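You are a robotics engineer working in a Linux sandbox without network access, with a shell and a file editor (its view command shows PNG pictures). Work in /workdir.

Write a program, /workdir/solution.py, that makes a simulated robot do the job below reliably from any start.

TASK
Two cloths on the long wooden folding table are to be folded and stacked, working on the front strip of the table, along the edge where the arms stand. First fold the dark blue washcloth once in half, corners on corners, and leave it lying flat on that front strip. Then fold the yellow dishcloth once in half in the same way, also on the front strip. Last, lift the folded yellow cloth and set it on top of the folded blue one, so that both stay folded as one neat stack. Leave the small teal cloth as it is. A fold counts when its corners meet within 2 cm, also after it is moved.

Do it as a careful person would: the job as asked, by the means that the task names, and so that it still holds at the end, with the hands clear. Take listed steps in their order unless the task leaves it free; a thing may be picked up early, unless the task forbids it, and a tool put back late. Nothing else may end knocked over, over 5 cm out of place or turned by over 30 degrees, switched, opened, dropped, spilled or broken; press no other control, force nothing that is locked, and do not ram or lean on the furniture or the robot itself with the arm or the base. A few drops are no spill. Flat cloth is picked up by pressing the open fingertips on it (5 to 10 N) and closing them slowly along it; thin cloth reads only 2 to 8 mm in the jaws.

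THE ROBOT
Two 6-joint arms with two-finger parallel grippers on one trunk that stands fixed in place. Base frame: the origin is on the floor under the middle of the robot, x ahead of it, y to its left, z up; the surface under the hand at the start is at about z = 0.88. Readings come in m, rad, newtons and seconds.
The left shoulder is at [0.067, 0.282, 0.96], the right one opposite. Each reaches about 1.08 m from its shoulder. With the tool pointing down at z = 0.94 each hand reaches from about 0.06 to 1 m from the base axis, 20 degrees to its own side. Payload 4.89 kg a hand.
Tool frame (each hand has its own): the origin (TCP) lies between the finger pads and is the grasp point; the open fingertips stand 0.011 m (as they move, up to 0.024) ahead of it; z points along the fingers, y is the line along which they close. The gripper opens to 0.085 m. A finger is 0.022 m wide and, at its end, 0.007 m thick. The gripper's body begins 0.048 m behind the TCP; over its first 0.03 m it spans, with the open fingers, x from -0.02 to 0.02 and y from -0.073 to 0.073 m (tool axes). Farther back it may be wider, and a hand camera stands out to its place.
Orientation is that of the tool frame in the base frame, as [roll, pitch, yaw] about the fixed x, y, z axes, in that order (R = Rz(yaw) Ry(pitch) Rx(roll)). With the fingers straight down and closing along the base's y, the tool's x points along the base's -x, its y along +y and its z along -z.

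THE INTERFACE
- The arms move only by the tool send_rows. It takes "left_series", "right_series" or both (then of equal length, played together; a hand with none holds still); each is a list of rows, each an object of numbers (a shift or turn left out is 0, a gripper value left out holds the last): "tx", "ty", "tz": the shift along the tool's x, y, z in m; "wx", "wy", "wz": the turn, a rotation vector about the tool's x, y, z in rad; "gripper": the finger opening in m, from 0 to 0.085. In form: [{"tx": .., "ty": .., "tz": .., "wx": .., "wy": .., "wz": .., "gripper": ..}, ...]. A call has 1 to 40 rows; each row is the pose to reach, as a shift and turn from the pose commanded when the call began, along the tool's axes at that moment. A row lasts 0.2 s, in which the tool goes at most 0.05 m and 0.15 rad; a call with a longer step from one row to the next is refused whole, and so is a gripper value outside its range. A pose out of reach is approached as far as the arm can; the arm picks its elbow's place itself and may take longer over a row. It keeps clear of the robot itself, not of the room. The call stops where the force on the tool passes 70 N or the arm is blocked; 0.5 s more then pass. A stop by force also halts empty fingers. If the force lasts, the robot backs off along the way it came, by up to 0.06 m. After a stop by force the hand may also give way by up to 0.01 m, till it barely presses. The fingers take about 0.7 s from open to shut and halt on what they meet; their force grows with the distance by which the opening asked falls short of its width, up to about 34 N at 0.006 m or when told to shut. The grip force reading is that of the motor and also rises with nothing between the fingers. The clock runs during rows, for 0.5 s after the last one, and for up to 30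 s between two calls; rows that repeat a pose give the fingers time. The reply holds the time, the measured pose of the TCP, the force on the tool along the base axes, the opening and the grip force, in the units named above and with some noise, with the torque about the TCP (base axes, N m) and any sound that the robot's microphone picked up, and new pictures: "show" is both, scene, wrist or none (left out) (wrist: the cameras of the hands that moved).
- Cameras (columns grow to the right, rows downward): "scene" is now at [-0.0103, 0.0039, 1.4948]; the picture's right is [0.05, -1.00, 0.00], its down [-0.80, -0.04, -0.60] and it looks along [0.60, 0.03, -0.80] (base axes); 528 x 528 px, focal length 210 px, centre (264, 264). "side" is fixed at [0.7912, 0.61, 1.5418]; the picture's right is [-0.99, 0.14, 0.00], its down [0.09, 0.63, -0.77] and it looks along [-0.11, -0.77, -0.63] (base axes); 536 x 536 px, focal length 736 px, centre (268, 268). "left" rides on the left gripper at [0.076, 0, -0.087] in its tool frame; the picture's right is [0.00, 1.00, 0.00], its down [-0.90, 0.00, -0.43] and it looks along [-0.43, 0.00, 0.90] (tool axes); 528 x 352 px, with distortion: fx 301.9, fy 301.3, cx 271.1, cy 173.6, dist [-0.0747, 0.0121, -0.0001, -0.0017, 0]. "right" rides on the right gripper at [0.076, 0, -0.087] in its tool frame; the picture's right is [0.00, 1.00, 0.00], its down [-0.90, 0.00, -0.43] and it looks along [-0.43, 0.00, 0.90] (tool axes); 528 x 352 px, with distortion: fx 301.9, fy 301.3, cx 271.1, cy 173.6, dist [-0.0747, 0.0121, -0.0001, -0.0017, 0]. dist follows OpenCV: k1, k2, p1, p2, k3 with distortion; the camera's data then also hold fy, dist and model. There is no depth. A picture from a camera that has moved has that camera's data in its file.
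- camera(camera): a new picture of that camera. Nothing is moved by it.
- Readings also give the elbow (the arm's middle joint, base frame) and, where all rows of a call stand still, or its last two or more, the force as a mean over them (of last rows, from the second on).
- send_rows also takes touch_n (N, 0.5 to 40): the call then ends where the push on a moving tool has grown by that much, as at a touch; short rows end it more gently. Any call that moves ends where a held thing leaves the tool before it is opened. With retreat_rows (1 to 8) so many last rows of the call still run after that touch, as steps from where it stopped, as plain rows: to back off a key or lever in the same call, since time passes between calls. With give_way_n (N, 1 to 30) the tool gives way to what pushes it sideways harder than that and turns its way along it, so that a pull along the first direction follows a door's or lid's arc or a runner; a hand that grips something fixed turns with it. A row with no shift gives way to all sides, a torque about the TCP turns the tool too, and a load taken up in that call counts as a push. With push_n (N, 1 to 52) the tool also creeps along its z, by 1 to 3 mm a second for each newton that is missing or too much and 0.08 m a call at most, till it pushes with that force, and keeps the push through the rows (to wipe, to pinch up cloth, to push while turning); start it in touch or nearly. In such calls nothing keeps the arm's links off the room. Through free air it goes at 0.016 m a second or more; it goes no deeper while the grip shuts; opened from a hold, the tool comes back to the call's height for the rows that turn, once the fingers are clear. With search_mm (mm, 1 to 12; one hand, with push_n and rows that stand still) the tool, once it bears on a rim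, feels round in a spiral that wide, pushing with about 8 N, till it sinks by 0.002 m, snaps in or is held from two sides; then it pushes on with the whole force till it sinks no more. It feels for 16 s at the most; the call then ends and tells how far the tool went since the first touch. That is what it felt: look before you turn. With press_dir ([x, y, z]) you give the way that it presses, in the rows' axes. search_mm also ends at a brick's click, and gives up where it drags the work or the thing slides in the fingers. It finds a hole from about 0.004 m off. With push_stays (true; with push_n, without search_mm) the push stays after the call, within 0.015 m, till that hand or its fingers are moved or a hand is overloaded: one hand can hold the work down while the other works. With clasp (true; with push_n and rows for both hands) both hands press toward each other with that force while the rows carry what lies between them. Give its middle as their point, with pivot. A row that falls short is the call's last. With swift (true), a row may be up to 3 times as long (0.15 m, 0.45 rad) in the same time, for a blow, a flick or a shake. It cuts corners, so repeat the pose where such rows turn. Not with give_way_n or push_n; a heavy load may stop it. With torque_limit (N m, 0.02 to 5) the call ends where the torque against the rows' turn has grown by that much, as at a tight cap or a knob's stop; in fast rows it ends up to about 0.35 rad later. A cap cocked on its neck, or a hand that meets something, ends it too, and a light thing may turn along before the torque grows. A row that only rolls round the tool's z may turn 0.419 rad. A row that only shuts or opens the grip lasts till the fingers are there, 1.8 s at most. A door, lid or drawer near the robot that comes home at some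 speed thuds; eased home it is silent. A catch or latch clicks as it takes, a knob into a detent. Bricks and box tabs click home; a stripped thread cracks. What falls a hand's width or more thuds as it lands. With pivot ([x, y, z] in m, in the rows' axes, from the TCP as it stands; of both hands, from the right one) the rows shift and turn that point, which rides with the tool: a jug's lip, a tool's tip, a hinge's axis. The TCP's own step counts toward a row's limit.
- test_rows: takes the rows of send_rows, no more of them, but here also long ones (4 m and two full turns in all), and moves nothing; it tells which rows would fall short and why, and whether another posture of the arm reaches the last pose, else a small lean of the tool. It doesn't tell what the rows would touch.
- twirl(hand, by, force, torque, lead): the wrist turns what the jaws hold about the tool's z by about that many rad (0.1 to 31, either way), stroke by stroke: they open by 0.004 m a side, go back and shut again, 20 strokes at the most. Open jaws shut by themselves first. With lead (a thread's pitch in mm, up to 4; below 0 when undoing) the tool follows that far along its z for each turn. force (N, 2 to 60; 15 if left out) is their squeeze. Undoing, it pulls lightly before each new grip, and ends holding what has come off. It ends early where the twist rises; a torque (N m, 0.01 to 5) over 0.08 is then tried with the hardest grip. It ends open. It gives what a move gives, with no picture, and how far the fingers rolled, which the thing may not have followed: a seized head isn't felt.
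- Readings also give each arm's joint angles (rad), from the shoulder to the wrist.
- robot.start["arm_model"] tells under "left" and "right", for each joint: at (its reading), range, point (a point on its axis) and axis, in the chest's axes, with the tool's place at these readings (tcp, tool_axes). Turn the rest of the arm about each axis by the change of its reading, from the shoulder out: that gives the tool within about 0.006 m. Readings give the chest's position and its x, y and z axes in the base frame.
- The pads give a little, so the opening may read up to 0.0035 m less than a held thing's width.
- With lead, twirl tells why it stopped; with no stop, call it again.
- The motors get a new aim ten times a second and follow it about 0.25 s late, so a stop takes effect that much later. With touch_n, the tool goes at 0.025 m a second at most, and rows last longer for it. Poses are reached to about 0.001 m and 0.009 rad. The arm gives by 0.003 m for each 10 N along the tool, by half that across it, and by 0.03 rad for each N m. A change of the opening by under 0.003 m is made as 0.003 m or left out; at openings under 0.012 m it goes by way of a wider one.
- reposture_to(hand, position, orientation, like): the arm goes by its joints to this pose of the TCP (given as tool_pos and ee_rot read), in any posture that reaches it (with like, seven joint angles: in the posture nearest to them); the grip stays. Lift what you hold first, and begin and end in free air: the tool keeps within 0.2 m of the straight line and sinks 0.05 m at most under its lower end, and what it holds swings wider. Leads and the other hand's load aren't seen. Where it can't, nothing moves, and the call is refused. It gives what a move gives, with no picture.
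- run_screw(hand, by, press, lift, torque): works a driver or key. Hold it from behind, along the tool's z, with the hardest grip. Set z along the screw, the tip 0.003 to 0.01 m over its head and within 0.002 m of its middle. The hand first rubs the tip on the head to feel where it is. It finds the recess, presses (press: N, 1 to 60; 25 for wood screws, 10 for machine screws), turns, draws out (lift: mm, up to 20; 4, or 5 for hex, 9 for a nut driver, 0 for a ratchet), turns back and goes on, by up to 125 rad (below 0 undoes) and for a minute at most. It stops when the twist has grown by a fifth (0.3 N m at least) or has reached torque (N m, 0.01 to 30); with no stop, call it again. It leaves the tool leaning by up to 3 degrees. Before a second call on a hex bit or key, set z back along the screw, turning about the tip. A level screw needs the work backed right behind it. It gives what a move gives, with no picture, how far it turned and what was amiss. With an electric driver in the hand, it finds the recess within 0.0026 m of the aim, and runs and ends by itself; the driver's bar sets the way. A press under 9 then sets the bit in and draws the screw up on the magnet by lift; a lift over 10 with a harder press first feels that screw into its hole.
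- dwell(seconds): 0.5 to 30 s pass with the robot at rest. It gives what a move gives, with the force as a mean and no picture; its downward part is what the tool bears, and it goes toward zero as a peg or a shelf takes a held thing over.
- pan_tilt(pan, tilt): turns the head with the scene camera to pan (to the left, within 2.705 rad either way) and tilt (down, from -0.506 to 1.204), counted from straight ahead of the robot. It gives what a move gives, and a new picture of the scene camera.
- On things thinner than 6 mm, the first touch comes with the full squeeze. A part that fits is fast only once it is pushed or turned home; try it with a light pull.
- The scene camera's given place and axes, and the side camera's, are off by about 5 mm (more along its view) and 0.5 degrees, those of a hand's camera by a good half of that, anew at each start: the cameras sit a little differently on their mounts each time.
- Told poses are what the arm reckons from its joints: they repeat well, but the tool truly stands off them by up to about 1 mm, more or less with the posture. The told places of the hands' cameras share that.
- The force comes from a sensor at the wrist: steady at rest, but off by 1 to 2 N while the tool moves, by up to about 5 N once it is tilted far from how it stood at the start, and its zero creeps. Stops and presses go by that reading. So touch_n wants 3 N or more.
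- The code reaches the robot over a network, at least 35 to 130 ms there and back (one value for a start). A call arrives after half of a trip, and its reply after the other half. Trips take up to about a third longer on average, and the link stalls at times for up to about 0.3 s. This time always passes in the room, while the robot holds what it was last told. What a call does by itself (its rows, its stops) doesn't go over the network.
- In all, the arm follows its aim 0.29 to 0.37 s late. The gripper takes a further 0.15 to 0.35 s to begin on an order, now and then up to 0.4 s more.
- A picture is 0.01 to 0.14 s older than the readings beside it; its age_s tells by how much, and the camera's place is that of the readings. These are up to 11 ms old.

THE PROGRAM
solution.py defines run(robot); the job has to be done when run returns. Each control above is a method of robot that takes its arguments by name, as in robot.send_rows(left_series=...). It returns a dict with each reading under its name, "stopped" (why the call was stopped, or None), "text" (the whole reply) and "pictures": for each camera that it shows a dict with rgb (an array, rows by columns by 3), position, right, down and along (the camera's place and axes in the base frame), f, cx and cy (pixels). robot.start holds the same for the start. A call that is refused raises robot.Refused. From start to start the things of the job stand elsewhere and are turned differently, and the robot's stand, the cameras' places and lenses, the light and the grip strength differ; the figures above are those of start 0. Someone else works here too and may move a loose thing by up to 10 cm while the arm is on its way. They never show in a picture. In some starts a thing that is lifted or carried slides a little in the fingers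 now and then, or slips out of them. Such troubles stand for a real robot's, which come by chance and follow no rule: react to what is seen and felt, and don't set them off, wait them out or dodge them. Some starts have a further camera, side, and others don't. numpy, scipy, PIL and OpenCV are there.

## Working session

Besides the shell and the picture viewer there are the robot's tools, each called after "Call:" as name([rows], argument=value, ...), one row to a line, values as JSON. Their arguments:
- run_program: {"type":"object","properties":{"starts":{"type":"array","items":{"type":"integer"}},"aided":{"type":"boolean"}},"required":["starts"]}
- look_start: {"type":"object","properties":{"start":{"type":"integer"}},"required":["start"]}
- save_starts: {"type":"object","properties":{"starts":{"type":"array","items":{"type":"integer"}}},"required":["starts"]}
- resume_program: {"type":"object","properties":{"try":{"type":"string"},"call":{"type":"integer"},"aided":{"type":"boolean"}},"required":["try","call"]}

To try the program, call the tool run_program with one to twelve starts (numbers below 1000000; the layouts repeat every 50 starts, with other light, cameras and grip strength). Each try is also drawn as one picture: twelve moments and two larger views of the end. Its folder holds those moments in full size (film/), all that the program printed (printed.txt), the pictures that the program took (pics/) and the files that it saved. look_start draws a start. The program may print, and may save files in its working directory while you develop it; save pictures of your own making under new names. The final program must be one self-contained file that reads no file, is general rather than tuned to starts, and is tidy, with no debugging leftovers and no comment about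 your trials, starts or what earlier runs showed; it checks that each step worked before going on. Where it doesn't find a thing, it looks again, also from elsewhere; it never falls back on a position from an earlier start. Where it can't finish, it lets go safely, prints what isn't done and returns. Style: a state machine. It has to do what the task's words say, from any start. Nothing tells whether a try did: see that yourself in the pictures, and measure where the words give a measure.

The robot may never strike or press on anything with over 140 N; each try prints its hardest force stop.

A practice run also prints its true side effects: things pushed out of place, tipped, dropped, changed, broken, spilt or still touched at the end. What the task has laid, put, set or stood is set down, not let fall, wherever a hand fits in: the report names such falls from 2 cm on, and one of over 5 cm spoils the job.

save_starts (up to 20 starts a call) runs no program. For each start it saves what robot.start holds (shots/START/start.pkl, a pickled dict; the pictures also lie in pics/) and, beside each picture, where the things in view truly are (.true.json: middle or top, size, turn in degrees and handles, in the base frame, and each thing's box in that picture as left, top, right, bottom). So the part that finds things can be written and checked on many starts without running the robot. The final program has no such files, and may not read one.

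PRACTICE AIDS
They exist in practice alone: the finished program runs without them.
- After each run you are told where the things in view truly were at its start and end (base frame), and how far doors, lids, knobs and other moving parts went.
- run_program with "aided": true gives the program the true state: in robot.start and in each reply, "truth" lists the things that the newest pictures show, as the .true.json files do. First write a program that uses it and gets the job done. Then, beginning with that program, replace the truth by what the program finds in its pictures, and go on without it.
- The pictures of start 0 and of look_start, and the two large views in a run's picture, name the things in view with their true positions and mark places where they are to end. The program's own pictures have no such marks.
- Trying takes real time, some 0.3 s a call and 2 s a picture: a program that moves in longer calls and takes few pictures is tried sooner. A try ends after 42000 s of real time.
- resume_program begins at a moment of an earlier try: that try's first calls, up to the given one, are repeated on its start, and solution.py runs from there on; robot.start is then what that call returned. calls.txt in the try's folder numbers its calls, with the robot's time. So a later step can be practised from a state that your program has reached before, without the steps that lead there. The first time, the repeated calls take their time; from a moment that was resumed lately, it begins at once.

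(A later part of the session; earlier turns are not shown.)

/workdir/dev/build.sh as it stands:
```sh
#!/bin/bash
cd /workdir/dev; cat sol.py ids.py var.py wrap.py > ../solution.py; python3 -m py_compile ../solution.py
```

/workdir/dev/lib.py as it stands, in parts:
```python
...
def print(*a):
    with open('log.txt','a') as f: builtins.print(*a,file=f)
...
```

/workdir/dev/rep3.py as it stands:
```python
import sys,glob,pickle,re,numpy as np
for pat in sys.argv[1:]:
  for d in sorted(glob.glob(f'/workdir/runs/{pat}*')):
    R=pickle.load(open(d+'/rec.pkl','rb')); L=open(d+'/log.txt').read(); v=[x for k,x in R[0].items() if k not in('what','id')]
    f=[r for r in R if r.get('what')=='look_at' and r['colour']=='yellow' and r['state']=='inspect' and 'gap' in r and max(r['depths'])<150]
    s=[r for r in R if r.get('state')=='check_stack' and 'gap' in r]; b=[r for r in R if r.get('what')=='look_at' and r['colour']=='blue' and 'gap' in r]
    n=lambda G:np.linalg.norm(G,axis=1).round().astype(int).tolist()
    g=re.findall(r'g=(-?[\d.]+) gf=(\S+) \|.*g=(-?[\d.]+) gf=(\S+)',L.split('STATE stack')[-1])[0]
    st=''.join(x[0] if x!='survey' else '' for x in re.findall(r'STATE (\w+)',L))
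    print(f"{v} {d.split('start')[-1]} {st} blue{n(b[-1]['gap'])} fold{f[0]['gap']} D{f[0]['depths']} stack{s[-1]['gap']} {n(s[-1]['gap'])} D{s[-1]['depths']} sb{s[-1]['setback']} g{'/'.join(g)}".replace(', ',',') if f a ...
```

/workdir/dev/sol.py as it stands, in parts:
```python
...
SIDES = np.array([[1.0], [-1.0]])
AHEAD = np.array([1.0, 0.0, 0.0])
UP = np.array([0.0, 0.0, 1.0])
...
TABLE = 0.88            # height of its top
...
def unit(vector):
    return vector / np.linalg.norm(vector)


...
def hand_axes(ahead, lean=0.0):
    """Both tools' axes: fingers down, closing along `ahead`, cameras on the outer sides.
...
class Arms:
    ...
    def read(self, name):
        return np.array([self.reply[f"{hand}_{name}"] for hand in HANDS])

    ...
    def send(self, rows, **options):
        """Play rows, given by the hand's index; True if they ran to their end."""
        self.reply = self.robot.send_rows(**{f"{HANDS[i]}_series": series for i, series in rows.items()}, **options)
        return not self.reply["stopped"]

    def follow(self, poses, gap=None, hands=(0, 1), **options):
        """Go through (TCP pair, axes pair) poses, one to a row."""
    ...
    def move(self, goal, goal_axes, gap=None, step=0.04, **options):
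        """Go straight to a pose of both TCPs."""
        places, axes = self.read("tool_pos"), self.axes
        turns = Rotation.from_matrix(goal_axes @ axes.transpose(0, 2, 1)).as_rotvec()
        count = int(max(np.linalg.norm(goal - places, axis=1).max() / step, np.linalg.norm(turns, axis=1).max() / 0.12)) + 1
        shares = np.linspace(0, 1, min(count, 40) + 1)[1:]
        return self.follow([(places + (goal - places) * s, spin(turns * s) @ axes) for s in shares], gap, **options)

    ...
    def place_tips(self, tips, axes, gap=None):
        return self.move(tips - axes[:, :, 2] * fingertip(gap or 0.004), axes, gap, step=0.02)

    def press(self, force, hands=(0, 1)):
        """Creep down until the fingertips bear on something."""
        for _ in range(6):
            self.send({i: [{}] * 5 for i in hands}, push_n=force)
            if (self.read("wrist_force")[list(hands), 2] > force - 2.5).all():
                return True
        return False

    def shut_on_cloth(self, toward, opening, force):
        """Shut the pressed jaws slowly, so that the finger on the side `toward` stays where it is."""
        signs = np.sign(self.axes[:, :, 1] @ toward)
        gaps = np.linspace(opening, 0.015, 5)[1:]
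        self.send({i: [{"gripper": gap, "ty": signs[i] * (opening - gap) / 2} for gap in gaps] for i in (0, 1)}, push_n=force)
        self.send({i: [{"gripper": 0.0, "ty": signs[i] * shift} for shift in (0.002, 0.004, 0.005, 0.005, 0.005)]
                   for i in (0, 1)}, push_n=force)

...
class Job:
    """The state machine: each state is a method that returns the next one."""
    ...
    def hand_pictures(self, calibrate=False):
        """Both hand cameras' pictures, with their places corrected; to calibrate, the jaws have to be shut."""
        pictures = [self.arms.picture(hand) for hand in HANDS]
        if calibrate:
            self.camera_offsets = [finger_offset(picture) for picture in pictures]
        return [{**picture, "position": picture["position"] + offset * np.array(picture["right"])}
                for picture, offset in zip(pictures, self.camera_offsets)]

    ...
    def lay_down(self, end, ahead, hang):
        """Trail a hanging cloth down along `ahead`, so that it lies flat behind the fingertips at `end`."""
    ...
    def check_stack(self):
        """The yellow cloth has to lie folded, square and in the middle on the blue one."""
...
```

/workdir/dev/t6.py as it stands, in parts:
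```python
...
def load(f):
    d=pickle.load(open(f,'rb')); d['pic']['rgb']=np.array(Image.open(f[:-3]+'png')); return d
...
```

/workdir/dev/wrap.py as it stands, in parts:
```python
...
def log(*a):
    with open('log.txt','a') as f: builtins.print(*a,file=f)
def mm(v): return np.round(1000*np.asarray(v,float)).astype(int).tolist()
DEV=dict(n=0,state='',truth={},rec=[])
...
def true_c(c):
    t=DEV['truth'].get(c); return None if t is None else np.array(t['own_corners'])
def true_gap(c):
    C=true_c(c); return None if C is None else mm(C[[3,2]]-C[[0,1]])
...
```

```bash
cd /workdir; python3 dev/grips.py 014 016 017 018 019 2>&1 | tail -70; python3 dev/rep3.py 019
```

```text
['moved']
   16/3L g3.5 f22 5+6 D-14;  16/3R g4.0 f3 -1+3 D-17;
['offcentre', '', 0.022]
   17/3L g3.5 f22 6+5 D-16;  17/3R g3.2 f22 2+1 D-13;
['offcentre', '', 0.026]
   17/5L g2.9 f38 0+5 D-18;  17/5R g4.1 f9 -4+0 D-19;
['offcentre', ()]
   18/3L g3.2 f20 -1+0 D-15;  18/3R g6.7 f9 -3+19 D-5;  18/8L g4.0 f3 0+3 D-15;  18/8R g6.4 f5 -1+2 D-13;
['offcentre']
   16/5L g3.6 f4 -2+8 D-15;  16/5R g5.3 f8 -4+0 D-14;
[0.028, -0.04]
   14/16L g6.4 f17 6+19 D3;  14/16R g6.4 f3 2+12 D0;  14/17L g3.6 f15 -2+3 D-18;  14/17R g2.1 f41 -1+24 D-4;  14/19L g2.4 f18 6+22 D0;  14/19R g2.7 f43 2-1 D-15;  14/67L g5.9 f18 4+0 D-15;  14/67R g5.9 f8 -1+1 D-13;  14/69L g2.4 f45 5-1 D-22;  14/69R g2.7 f45 -8+5 D-13;
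[0.035, 0.0]
   14/15L g6.0 f13 10+5 D-17;  14/15R g3.1 f39 1-3 D-18;  14/18L g3.3 f30 1+4 D-18;  14/18R g3.5 f31 -3-1 D-16;  14/56L g6.5 f12 -1+2 D-16;  14/56R g2.9 f42 -9+0 D-18;  14/66L g4.8 f8 2+2 D-15;  14/66R g3.6 f7 -1-2 D-19;  14/68L g3.6 f10 -1+4 D-18;  14/68R g4.5 f5 -1+0 D-17;
[]
   19/110L g2.9 f40 0+3 D-18;  19/110R g4.8 f27 -2+2 D-13;  19/111L g3.2 f20 -2+6 D-18;  19/111R g6.4 f6 -3+0 D-15;  19/112L g3.3 f43 -9+5 D-18;  19/112R g6.0 f6 -11-4 D-13;  19/113L g6.7 f11 1+2 D-19;  19/113R g4.3 f4 -1-1 D-16;  19/114L g5.9 f19 4-1 D-14;  19/114R g5.9 f8 -3-1 D-15;  19/115L g5.9 f11 6+5 D-10;  19/115R g3.6 f20 0+1 D-16;  19/116L g6.0 f11 0+1 D-18;  19/116R g5.5 f6 -7+2 D-15;  19/117L g3.1 f42 -1+0 D-18;  19/117R g3.1 f39 -10+5 D-14;  19/118L g6.4 f19 -5+23 D-6;  19/118R g3.2 f43 -5+4 D-16;  19/119L g4.1 f4 -2+8 D-18;  19/119R g4.9 f10 -7+1 D-19;
[] 110 ifisifiigsc blue[7,12] fold[[0,-1,10],[-2,3,8]] D[91,96] stack[[3,-1,10],[0,3,9]] [10,9] D[73,83] sb0 g2.9/39.8/4.8/26.8 
[] 111 ifisifiigsc blue[12,13] fold[[-2,-1,9],[-3,3,8]] D[93,94] stack[[4,-2,11],[-3,1,9]] [12,10] D[75,79] sb0 g3.2/20.4/6.4/6.3 
[] 112 ifisifiigsc blue[7,13] fold[[-9,1,9],[-11,4,9]] D[93,98] stack[[-4,3,9],[-15,6,9]] [10,18] D[75,85] sb0 g3.3/42.8/6.0/6.2 
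[] 113 ifisifiigsc blue[13,14] fold[[1,0,11],[-1,5,8]] D[94,93] stack[[3,2,12],[-2,5,8]] [13,10] D[75,77] sb0 g6.7/10.9/4.3/3.5 
[] 114 ifisifiigsc blue[13,15] fold[[4,3,11],[-3,6,8]] D[90,94] stack[[3,2,11],[-4,4,9]] [12,11] D[76,79] sb0 g5.9/18.6/5.9/8.2 
[] 115 ifisifiigsc blue[9,14] fold[[6,3,10],[0,5,9]] D[92,90] stack[[11,5,11],[1,7,9]] [16,11] D[82,74] sb8 g5.9/10.7/3.6/19.6 
[] 116 ifisifiigsc blue[12,13] fold[[0,2,10],[-7,6,9]] D[93,96] stack[[1,1,11],[-5,5,9]] [11,11] D[75,81] sb0 g6.0/10.6/5.5/5.9 
[] 117 ifisifiigsc blue[13,14] fold[[-1,0,10],[-10,4,6]] D[95,96] stack[[-1,-6,8],[-5,-3,9]] [10,11] D[77,82] sb0 g3.1/42.0/3.1/39.1 
[] 118 ifisifiigsc blue[13,14] fold[[-5,-2,10],[-5,1,8]] D[96,96] stack[[18,2,7],[-1,3,8]] [19,9] D[90,80] sb14 g6.4/19.1/3.2/43.0 
[] 119 ifisifiigsc blue[8,12] fold[[-2,2,9],[-7,5,9]] D[95,95] stack[[6,3,11],[-6,5,8]] [13,11] D[77,76] sb0 g4.1/3.7/4.9/9.5 
```

```bash
cd /workdir
cat > dev/var.py <<'E'
def pick(k,robot): return {}
def resumed(robot):
    j=Job(robot); A=j.arms; DEV['state']='probe'
    A.send({i:[{"gripper":0.013}]*3+[{"gripper":0.0}]*6 for i in (0,1)},push_n=9.5)
    j.hand_pictures(); log('gap',true_gap('yellow'),mm(true_c('yellow')))
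    A.follow([(A.read('tool_pos')+UP*0.125*np.sin(a)-AHEAD*0.045*(1-np.cos(a)),A.axes) for a in np.linspace(0,np.pi/2,15)[1:]])
    j.hand_pictures(); log('gap',true_gap('yellow'),mm(true_c('yellow')))
E
bash dev/build.sh; grep -n "" runs/019_start118/calls.txt | sed -n 60,72p | cut -c1-200; grep -n "STATE grasp_crease" -A12 runs/018_start3/log.txt | cut -c1-200 | head -20; grep -c "" runs/018_start3/calls.txt
```

```text
60:60 87.5 s camera
61:61 89.0 s send_rows
62:62 89.1 s camera
63:63 89.2 s camera
64:64 90.7 s send_rows
65:65 92.4 s send_rows
66:66 94.0 s send_rows
67:67 96.2 s send_rows
68:68 97.9 s send_rows
69:69 101.4 s send_rows
70:70 103.8 s send_rows
71:71 103.9 s camera
72:72 104.1 s camera
58:STATE grasp_crease ['stack']
59-   [79.7] move [535, -195, 965] Fz=-0.4 g=45.5 gf=0.0 | [532, -328, 965] Fz=0.1 g=46.5 gf=0.0 
60-NOTE {'what': 'approach', 'state': 'grasp_crease', 'colour': 'yellow', 'depths': [93, 95], 'widths': [169, 173], 'near': [[453, -174], [448, -343]], 'far': [[546, -174], [543, -347]], 'setback': 0,
61-   [81.3] move [535, -193, 922] Fz=-0.3 g=45.5 gf=0.1 | [532, -326, 922] Fz=-0.4 g=46.5 gf=0.1 
62-   [83.0] push [535, -193, 904] Fz=5.1 g=46.0 gf=0.8 | [532, -327, 905] Fz=0.1 g=46.5 gf=0.0 
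63-   [84.7] push [534, -193, 904] Fz=9.4 g=46.7 gf=2.2 | [532, -326, 903] Fz=8.4 g=47.5 gf=1.8 
64-   [86.2] push [520, -193, 906] Fz=10.6 g=15.5 gf=0.6 | [518, -326, 906] Fz=8.6 g=13.5 gf=0.3 
65-   [88.6] push [514, -193, 907] Fz=10.3 g=3.2 gf=20.3 | [513, -326, 906] Fz=11.5 g=7.3 gf=9.2 
66-   [92.1] move [473, -191, 1021] Fz=-0.9 g=3.2 gf=20.5 | [471, -326, 1021] Fz=-0.2 g=6.7 gf=7.9 
67-STATE stack ['stack']
68-   [95.0] move [538, 104, 1049] Fz=-0.2 g=3.2 gf=20.3 | [541, -31, 1050] Fz=-0.3 g=6.7 gf=8.7 
69-NOTE {'what': 'look_at', 'state': 'stack', 'colour': 'blue', 'depths': [99, 99], 'widths': [196, 202], 'near': [[470, 134], [477, -62]], 'far': [[569, 138], [576, -64]], 'setback': 0, 'fill': 0.932
70-INDUCED off
124
```

Call:
resume_program(try="019_start118", call=68, aided=true)

```text
start 118: the program ran to its end; ended at 110 s after 6 calls; force stops 0; side effects: dishcloth is still touched; picture: runs/021_start118/film.png
truly, at the start (base frame, m): blue washcloth middle [0.578, -0.012, 0.883], its own corners [[0.471, 0.085, 0.883], [0.479, -0.113, 0.883], [0.678, -0.105, 0.884], [0.67, 0.092, 0.884]], 100% lying open; folding table front top [0.545, -0.01, 0.88], turned -90.0 degrees; yellow dishcloth middle [0.578, -0.312, 0.881], its own corners [[0.484, -0.218, 0.881], [0.471, -0.386, 0.881], [0.667, -0.402, 0.883], [0.681, -0.235, 0.881]], 100% lying open; stain brush middle [0.72, 0.225, 0.897], turned -80.0 degrees; sponge middle [0.72, 0.355, 0.896]; stain kit drawer middle [0.647, 0.21, 0.75], slid to 0.0 (shut 0.0, open 0.336); brass door key middle [0.835, 0.195, 0.881], turned -70.0 degrees; kitchen scale tare button middle [0.714, -0.435, 0.899], slid to -0.0 (shut 0.0, open 0.002); sock drawer middle [0.647, -0.23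, 0.75], slid to -0.0 (shut 0.0, open 0.336); kitchen scale middle [0.8, -0.38, 0.889], turned -90.0 degrees; dosing cup middle [0.83, 0.395, 0.91], turned -90.0 degrees
truly, at the end (base frame, m): blue washcloth middle [0.522, -0.013, 0.887], its own corners [[0.475, 0.086, 0.883], [0.482, -0.111, 0.883], [0.476, -0.109, 0.896], [0.473, 0.087, 0.896]], 55% lying open; folding table front top [0.545, -0.01, 0.88], turned -90.0 degrees; yellow dishcloth middle [0.464, -0.27, 0.977], its own corners [[0.477, -0.192, 0.921], [0.459, -0.357, 0.948], [0.442, -0.352, 0.948], [0.458, -0.188, 0.938]], 12% lying open; kitchen scale tare button middle [0.714, -0.435, 0.899], slid to -0.0 (shut 0.0, open 0.002); sock drawer middle [0.647, -0.23, 0.75], slid to -0.0 (shut 0.0, open 0.336); kitchen scale middle [0.8, -0.38, 0.889], turned -90.0 degrees
truly, parts that move: stain kit drawer slides from 0 (shut) to 336 (open) mm: 0 at the start, 0 to 0 on the way, 0 at the end; kitchen scale tare button slides from 0 (shut) to 2 (open) mm: -0 at the start, -0 to -0 on the way, -0 at the end; sock drawer slides from 0 (shut) to 336 (open) mm: -0 at the start, -0 to -0 on the way, -0 at the end; spare pacs drawer slides from 0 (shut) to 336 (open) mm: 0 at the start, 0 to 0 on the way, 0 at the end
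```

```bash
cd /workdir; cat runs/021_start118/log.txt; grep -n "STATE grasp_crease" -A9 runs/019_start118/log.txt | cut -c1-160; python3 - <<'E'
from PIL import Image
ims=[Image.open(f'/workdir/runs/{r}').crop((150,150,390,290)).resize((720,420),Image.LANCZOS) for r in ('020_start118/v01_left_probe.png','020_start118/v02_right_probe.png','021_start118/v01_left_probe.png','021_start118/v02_right_probe.png')]
M=Image.new('RGB',(1440,840))
for i,m in enumerate(ims): M.paste(m,(720*(i%2),420*(i//2)))
M.save('/tmp/m.png')
E
```

```text
NOTE {'what': 'variant', 'id': 18}
   [105.6] push [518, -200, 906] Fz=9.4 g=6.4 gf=31.8 | [504, -332, 906] Fz=7.4 g=4.4 gf=13.1 
gap [[-4, -2, 9], [-7, 0, 8]] [[459, -179, 881], [450, -346, 881], [443, -346, 889], [455, -181, 890]]
   [109.4] move [473, -200, 1026] Fz=-0.1 g=5.5 gf=28.3 | [458, -332, 1028] Fz=0.3 g=4.4 gf=11.2 
gap [[-18, 4, 17], [-17, 5, 0]] [[476, -192, 921], [459, -357, 948], [442, -352, 948], [458, -188, 938]]
63:STATE grasp_crease ['stack']
64-   [89.0] move [538, -203, 965] Fz=-0.2 g=46.5 gf=0.1 | [523, -337, 965] Fz=-0.4 g=46.0 gf=0.0 
65-NOTE {'what': 'approach', 'state': 'grasp_crease', 'colour': 'yellow', 'depths': [96, 96], 'widths': [169, 174], 'near': [[456, -176], [437, -344]], 'far': [
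66-   [90.7] move [539, -203, 922] Fz=0.0 g=46.5 gf=0.0 | [524, -335, 922] Fz=1.5 g=46.0 gf=0.0 
67-   [92.4] push [539, -203, 904] Fz=2.4 g=46.5 gf=0.1 | [523, -335, 908] Fz=0.4 g=46.0 gf=0.1 
68-   [94.0] push [539, -203, 903] Fz=10.5 g=46.7 gf=1.9 | [523, -335, 903] Fz=8.5 g=46.5 gf=1.0 
69-   [96.2] push [523, -201, 905] Fz=11.9 g=13.6 gf=1.4 | [509, -333, 906] Fz=9.4 g=13.6 gf=0.6 
70-   [97.9] push [519, -201, 906] Fz=8.6 g=6.4 gf=20.2 | [505, -332, 906] Fz=9.5 g=3.2 gf=42.4 
71-   [101.4] move [476, -196, 1023] Fz=0.5 g=6.4 gf=19.4 | [461, -328, 1024] Fz=0.1 g=3.2 gf=43.0 
72-STATE stack ['stack']
```

View /tmp/m.png

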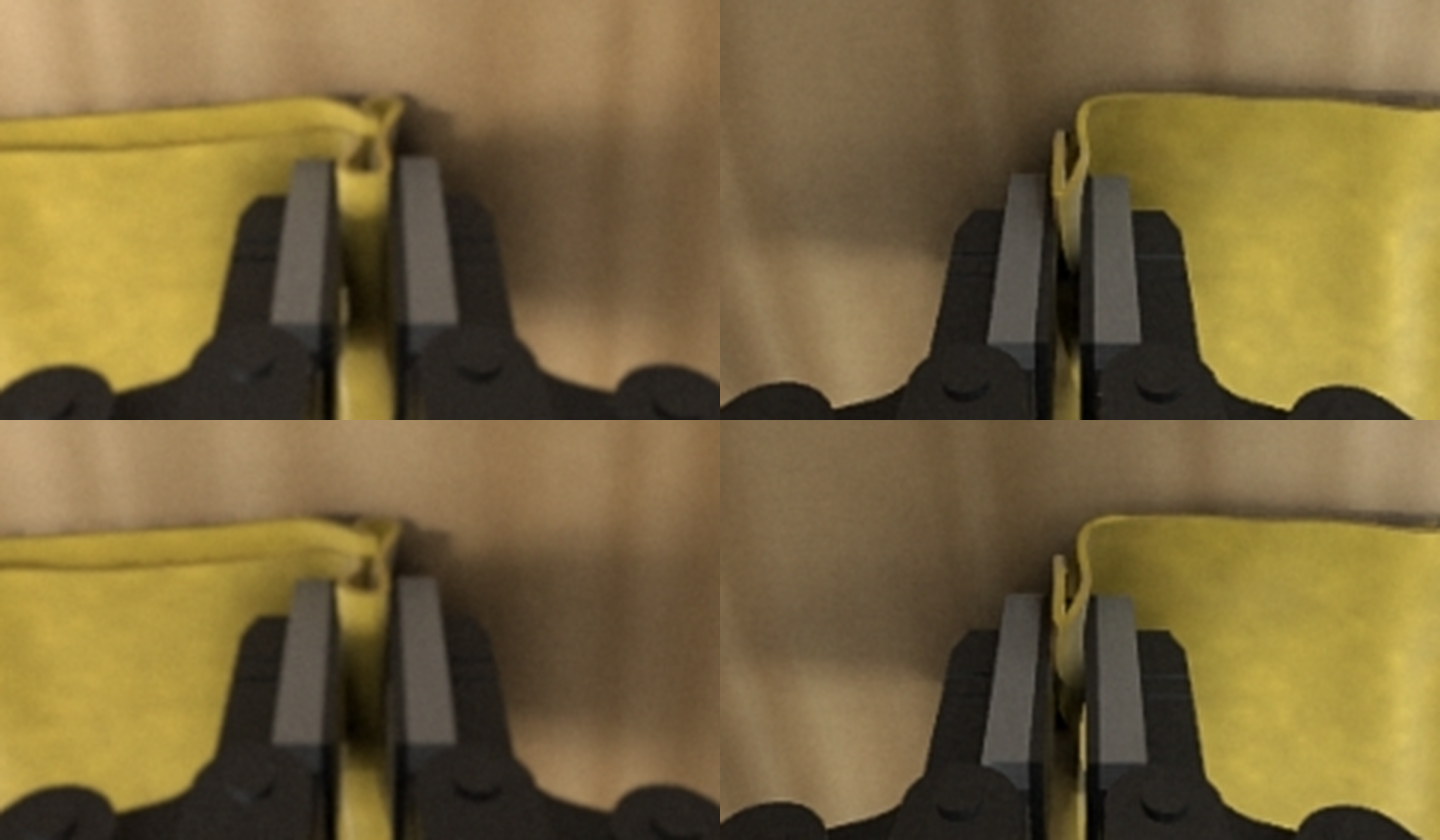

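View /workdir/runs/019_start113/film.png

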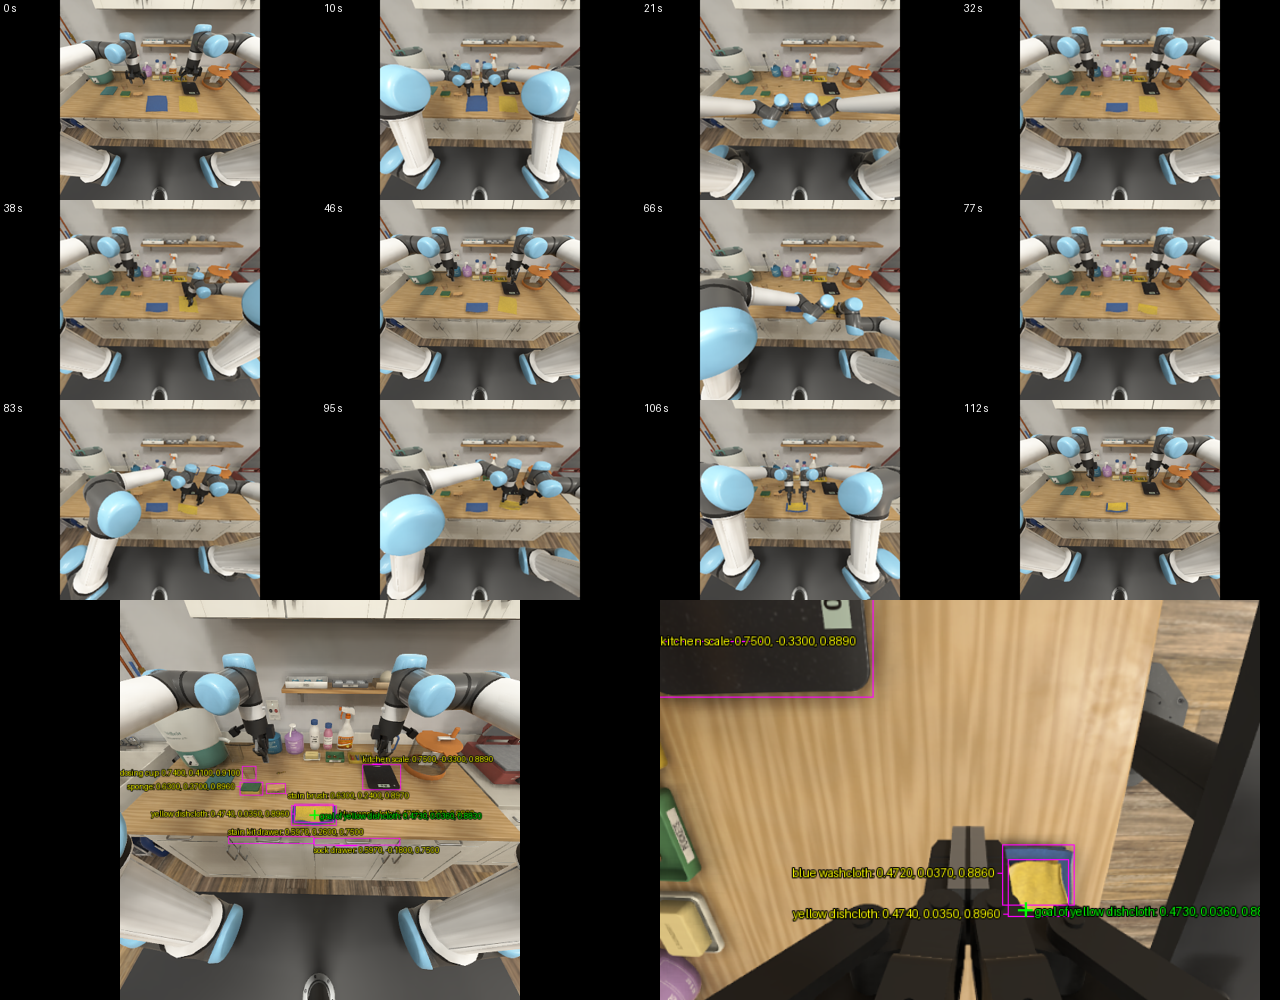

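```bash
cd /workdir; python3 - <<'E'
from PIL import Image
import glob,pickle
ims=[]
for s in (110,113,116):
    fs=sorted(glob.glob(f'runs/019_start{s}/v*check_stack.png'))[:2]
    ims+=[Image.open(f).crop((114,20,414,220)).resize((600,400),Image.LANCZOS) for f in fs]
    R=pickle.load(open(f'runs/019_start{s}/rec.pkl','rb')); print([(r['top'],r['area']) for r in R if 'top' in r and r['what']=='look_at'])
M=Image.new('RGB',(1200,1200))
for i,m in enumerate(ims): M.paste(m,(600*(i%2),400*(i//2)))
M.save('/tmp/m.png')
E
```

```text
[(0.885, 0.039), (0.896, 0.526), (0.883, 0.033), (0.892, 0.528), (0.892, 0.529), (0.896, 0.527), (0.915, 0.438)]
[(0.885, 0.04), (0.896, 0.54), (0.883, 0.035), (0.893, 0.524), (0.893, 0.523), (0.896, 0.539), (0.915, 0.43)]
[(0.885, 0.038), (0.896, 0.532), (0.883, 0.033), (0.893, 0.531), (0.893, 0.528), (0.896, 0.529), (0.914, 0.44)]
```

View /tmp/m.png

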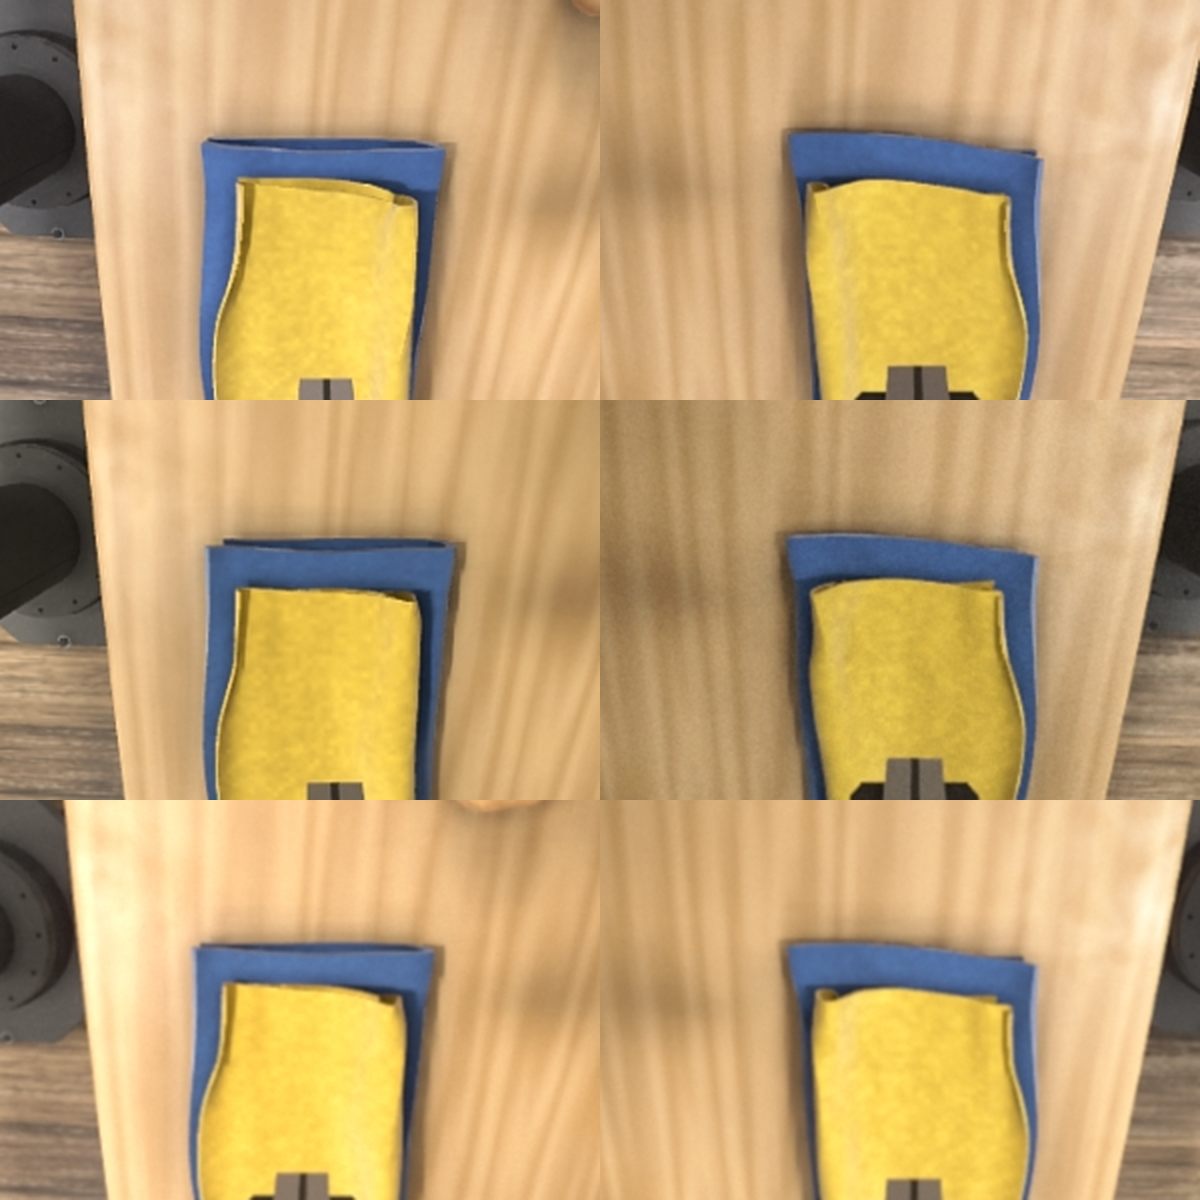

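```bash
cd /workdir; cat > dev/var.py <<'E'
def pick(k,robot): return {}
def resumed(robot):
    j=Job(robot); A=j.arms; DEV['state']='probe'
    ahead=np.cross(unit((A.tips[0]-A.tips[1])*[1,1,0]),UP)
    tips=A.tips*[1,1,0]
    A.move(A.read('tool_pos')+UP*0.008,A.axes,0.012,step=0.004)
    A.place_tips(tips+UP*(TABLE+0.012)-ahead*0.002,A.axes,0.03)
    A.press(9.5); A.shut_on_cloth(-ahead,0.03,9.5)
    j.hand_pictures(); log('gap',true_gap('yellow'),mm(true_c('yellow')))
    A.follow([(A.read('tool_pos')+UP*0.125*np.sin(a)-AHEAD*0.045*(1-np.cos(a)),A.axes) for a in np.linspace(0,np.pi/2,15)[1:]])
    j.hand_pictures(); log('gap',true_gap('yellow'),mm(true_c('yellow')))
    blue=true_c('blue'); centre=np.array([0.526,-0.013,0]); hang=0.058
    A.move(centre+SIDES*[0,A.half_span,0]+UP*(TABLE+0.17),hand_axes(AHEAD),step=0.03)
    j.lay_down(centre+SIDES*[0,A.half_span,0]+AHEAD*(hang-0.043)+UP*(TABLE+0.022),AHEAD,hang)
    A.move(centre+SIDES*[0,0.068,0]+UP*(TABLE+0.17),hand_axes(AHEAD),0.0,step=0.03)
    j.hand_pictures(); log('gap',true_gap('yellow'),mm(true_c('yellow')),DEV['truth']['yellow']['top_z'])
E
bash dev/build.sh
```

```text
(no output)
```

Call:
resume_program(try="019_start118", call=68, aided=true)

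```text
start 118: the program ran to its end; ended at 125 s after 18 calls; force stops 0; side effects: none; picture: runs/022_start118/film.png
truly, at the start (base frame, m): blue washcloth middle [0.578, -0.012, 0.883], its own corners [[0.471, 0.085, 0.883], [0.479, -0.113, 0.883], [0.678, -0.105, 0.884], [0.67, 0.092, 0.884]], 100% lying open; folding table front top [0.545, -0.01, 0.88], turned -90.0 degrees; yellow dishcloth middle [0.578, -0.312, 0.881], its own corners [[0.484, -0.218, 0.881], [0.471, -0.386, 0.881], [0.667, -0.402, 0.883], [0.681, -0.235, 0.881]], 100% lying open; stain brush middle [0.72, 0.225, 0.897], turned -80.0 degrees; sponge middle [0.72, 0.355, 0.896]; stain kit drawer middle [0.647, 0.21, 0.75], slid to 0.0 (shut 0.0, open 0.336); brass door key middle [0.835, 0.195, 0.881], turned -70.0 degrees; kitchen scale tare button middle [0.714, -0.435, 0.899], slid to -0.0 (shut 0.0, open 0.002); sock drawer middle [0.647, -0.23, 0.75], slid to -0.0 (shut 0.0, open 0.336); kitchen scale middle [0.8, -0.38, 0.889], turned -90.0 degrees; dosing cup middle [0.83, 0.395, 0.91], turned -90.0 degrees
truly, at the end (base frame, m): blue washcloth middle [0.522, -0.013, 0.886], its own corners [[0.475, 0.086, 0.883], [0.482, -0.111, 0.883], [0.476, -0.11, 0.895], [0.473, 0.087, 0.895]], 55% lying open; folding table front top [0.545, -0.01, 0.88], turned -90.0 degrees; yellow dishcloth middle [0.528, -0.017, 0.897], its own corners [[0.491, 0.068, 0.892], [0.497, -0.099, 0.892], [0.493, -0.101, 0.901], [0.486, 0.064, 0.902]], 44% lying open; stain brush middle [0.72, 0.225, 0.897], turned -80.0 degrees; sock drawer middle [0.647, -0.23, 0.75], slid to -0.0 (shut 0.0, open 0.336); stain kit drawer middle [0.647, 0.21, 0.75], slid to 0.0 (shut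 0.0, open 0.336); brass door key middle [0.835, 0.195, 0.881], turned -70.0 degrees; sponge middle [0.72, 0.355, 0.896]; kitchen scale middle [0.8, -0.38, 0.889], turned -90.0 degrees
truly, parts that move: stain kit drawer slides from 0 (shut) to 336 (open) mm: 0 at the start, 0 to 0 on the way, 0 at the end; kitchen scale tare button slides from 0 (shut) to 2 (open) mm: -0 at the start, -0 to -0 on the way, -0 at the end; sock drawer slides from 0 (shut) to 336 (open) mm: -0 at the start, -0 to -0 on the way, -0 at the end; spare pacs drawer slides from 0 (shut) to 336 (open) mm: 0 at the start, 0 to 0 on the way, 0 at the end
```

```bash
cd /workdir; cut -c1-170 runs/022_start118/log.txt; python3 - <<'E'
from PIL import Image
ims=[Image.open(f'/workdir/runs/{r}').crop((150,150,390,290)).resize((600,350),Image.LANCZOS) for r in ('022_start118/v01_left_probe.png','022_start118/v02_right_probe.png')]
ims+=[Image.open(f'/workdir/runs/{r}').crop((114,20,414,220)).resize((600,400),Image.LANCZOS) for r in ('022_start118/v05_left_probe.png','022_start118/v06_right_probe.png')]
M=Image.new('RGB',(1200,750))
for i,m in enumerate(ims): M.paste(m,(600*(i%2),350*(i//2)))
M.save('/tmp/m.png')
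E
```

```text
NOTE {'what': 'variant', 'id': 18}
   [99.8] move [518, -200, 908] Fz=0.1 g=11.5 gf=0.0 | [503, -333, 910] Fz=0.3 g=12.0 gf=0.0 
   [101.3] move [518, -201, 916] Fz=-0.1 g=29.7 gf=0.0 | [502, -332, 916] Fz=0.6 g=29.9 gf=0.2 
   [102.9] push [518, -201, 905] Fz=12.1 g=29.9 gf=1.2 | [502, -332, 906] Fz=10.1 g=29.9 gf=1.4 
   [104.4] push [511, -200, 906] Fz=10.0 g=14.0 gf=0.6 | [496, -331, 906] Fz=7.9 g=14.0 gf=0.0 
   [106.1] push [506, -199, 906] Fz=7.8 g=3.2 gf=42.7 | [491, -330, 906] Fz=8.7 g=3.9 gf=8.7 
gap [[-6, -2, 9], [-7, 1, 8]] [[458, -180, 881], [450, -348, 881], [443, -347, 889], [452, -182, 890]]
   [109.9] move [460, -200, 1027] Fz=-0.6 g=3.2 gf=42.7 | [446, -330, 1027] Fz=-0.7 g=3.9 gf=7.9 
gap [[-17, -3, -3], [-10, 0, -1]] [[461, -183, 952], [436, -349, 958], [426, -349, 957], [444, -186, 949]]
   [112.8] move [525, 52, 1050] Fz=0.1 g=3.2 gf=42.7 | [526, -79, 1050] Fz=0.6 g=3.9 gf=8.3 
   [114.5] move [442, 53, 1024] Fz=-0.5 g=3.2 gf=43.0 | [441, -78, 1023] Fz=0.0 g=3.9 gf=8.0 
   [119.0] move [552, 52, 922] Fz=0.2 g=3.2 gf=42.9 | [552, -79, 923] Fz=1.0 g=3.9 gf=7.8 
   [120.5] move [552, 52, 923] Fz=-0.3 g=20.5 gf=0.1 | [552, -79, 923] Fz=0.0 g=20.0 gf=0.0 
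   [122.1] move [572, 52, 958] Fz=-0.4 g=20.5 gf=0.1 | [572, -79, 958] Fz=-0.5 g=20.0 gf=0.0 
   [124.7] move [527, 55, 1049] Fz=-0.3 g=0.0 gf=32.0 | [526, -81, 1050] Fz=0.0 g=0.0 gf=34.3 
gap [[-5, -4, 10], [-4, -2, 9]] [[491, 68, 892], [497, -99, 892], [493, -101, 901], [486, 64, 902]] 0.916
```

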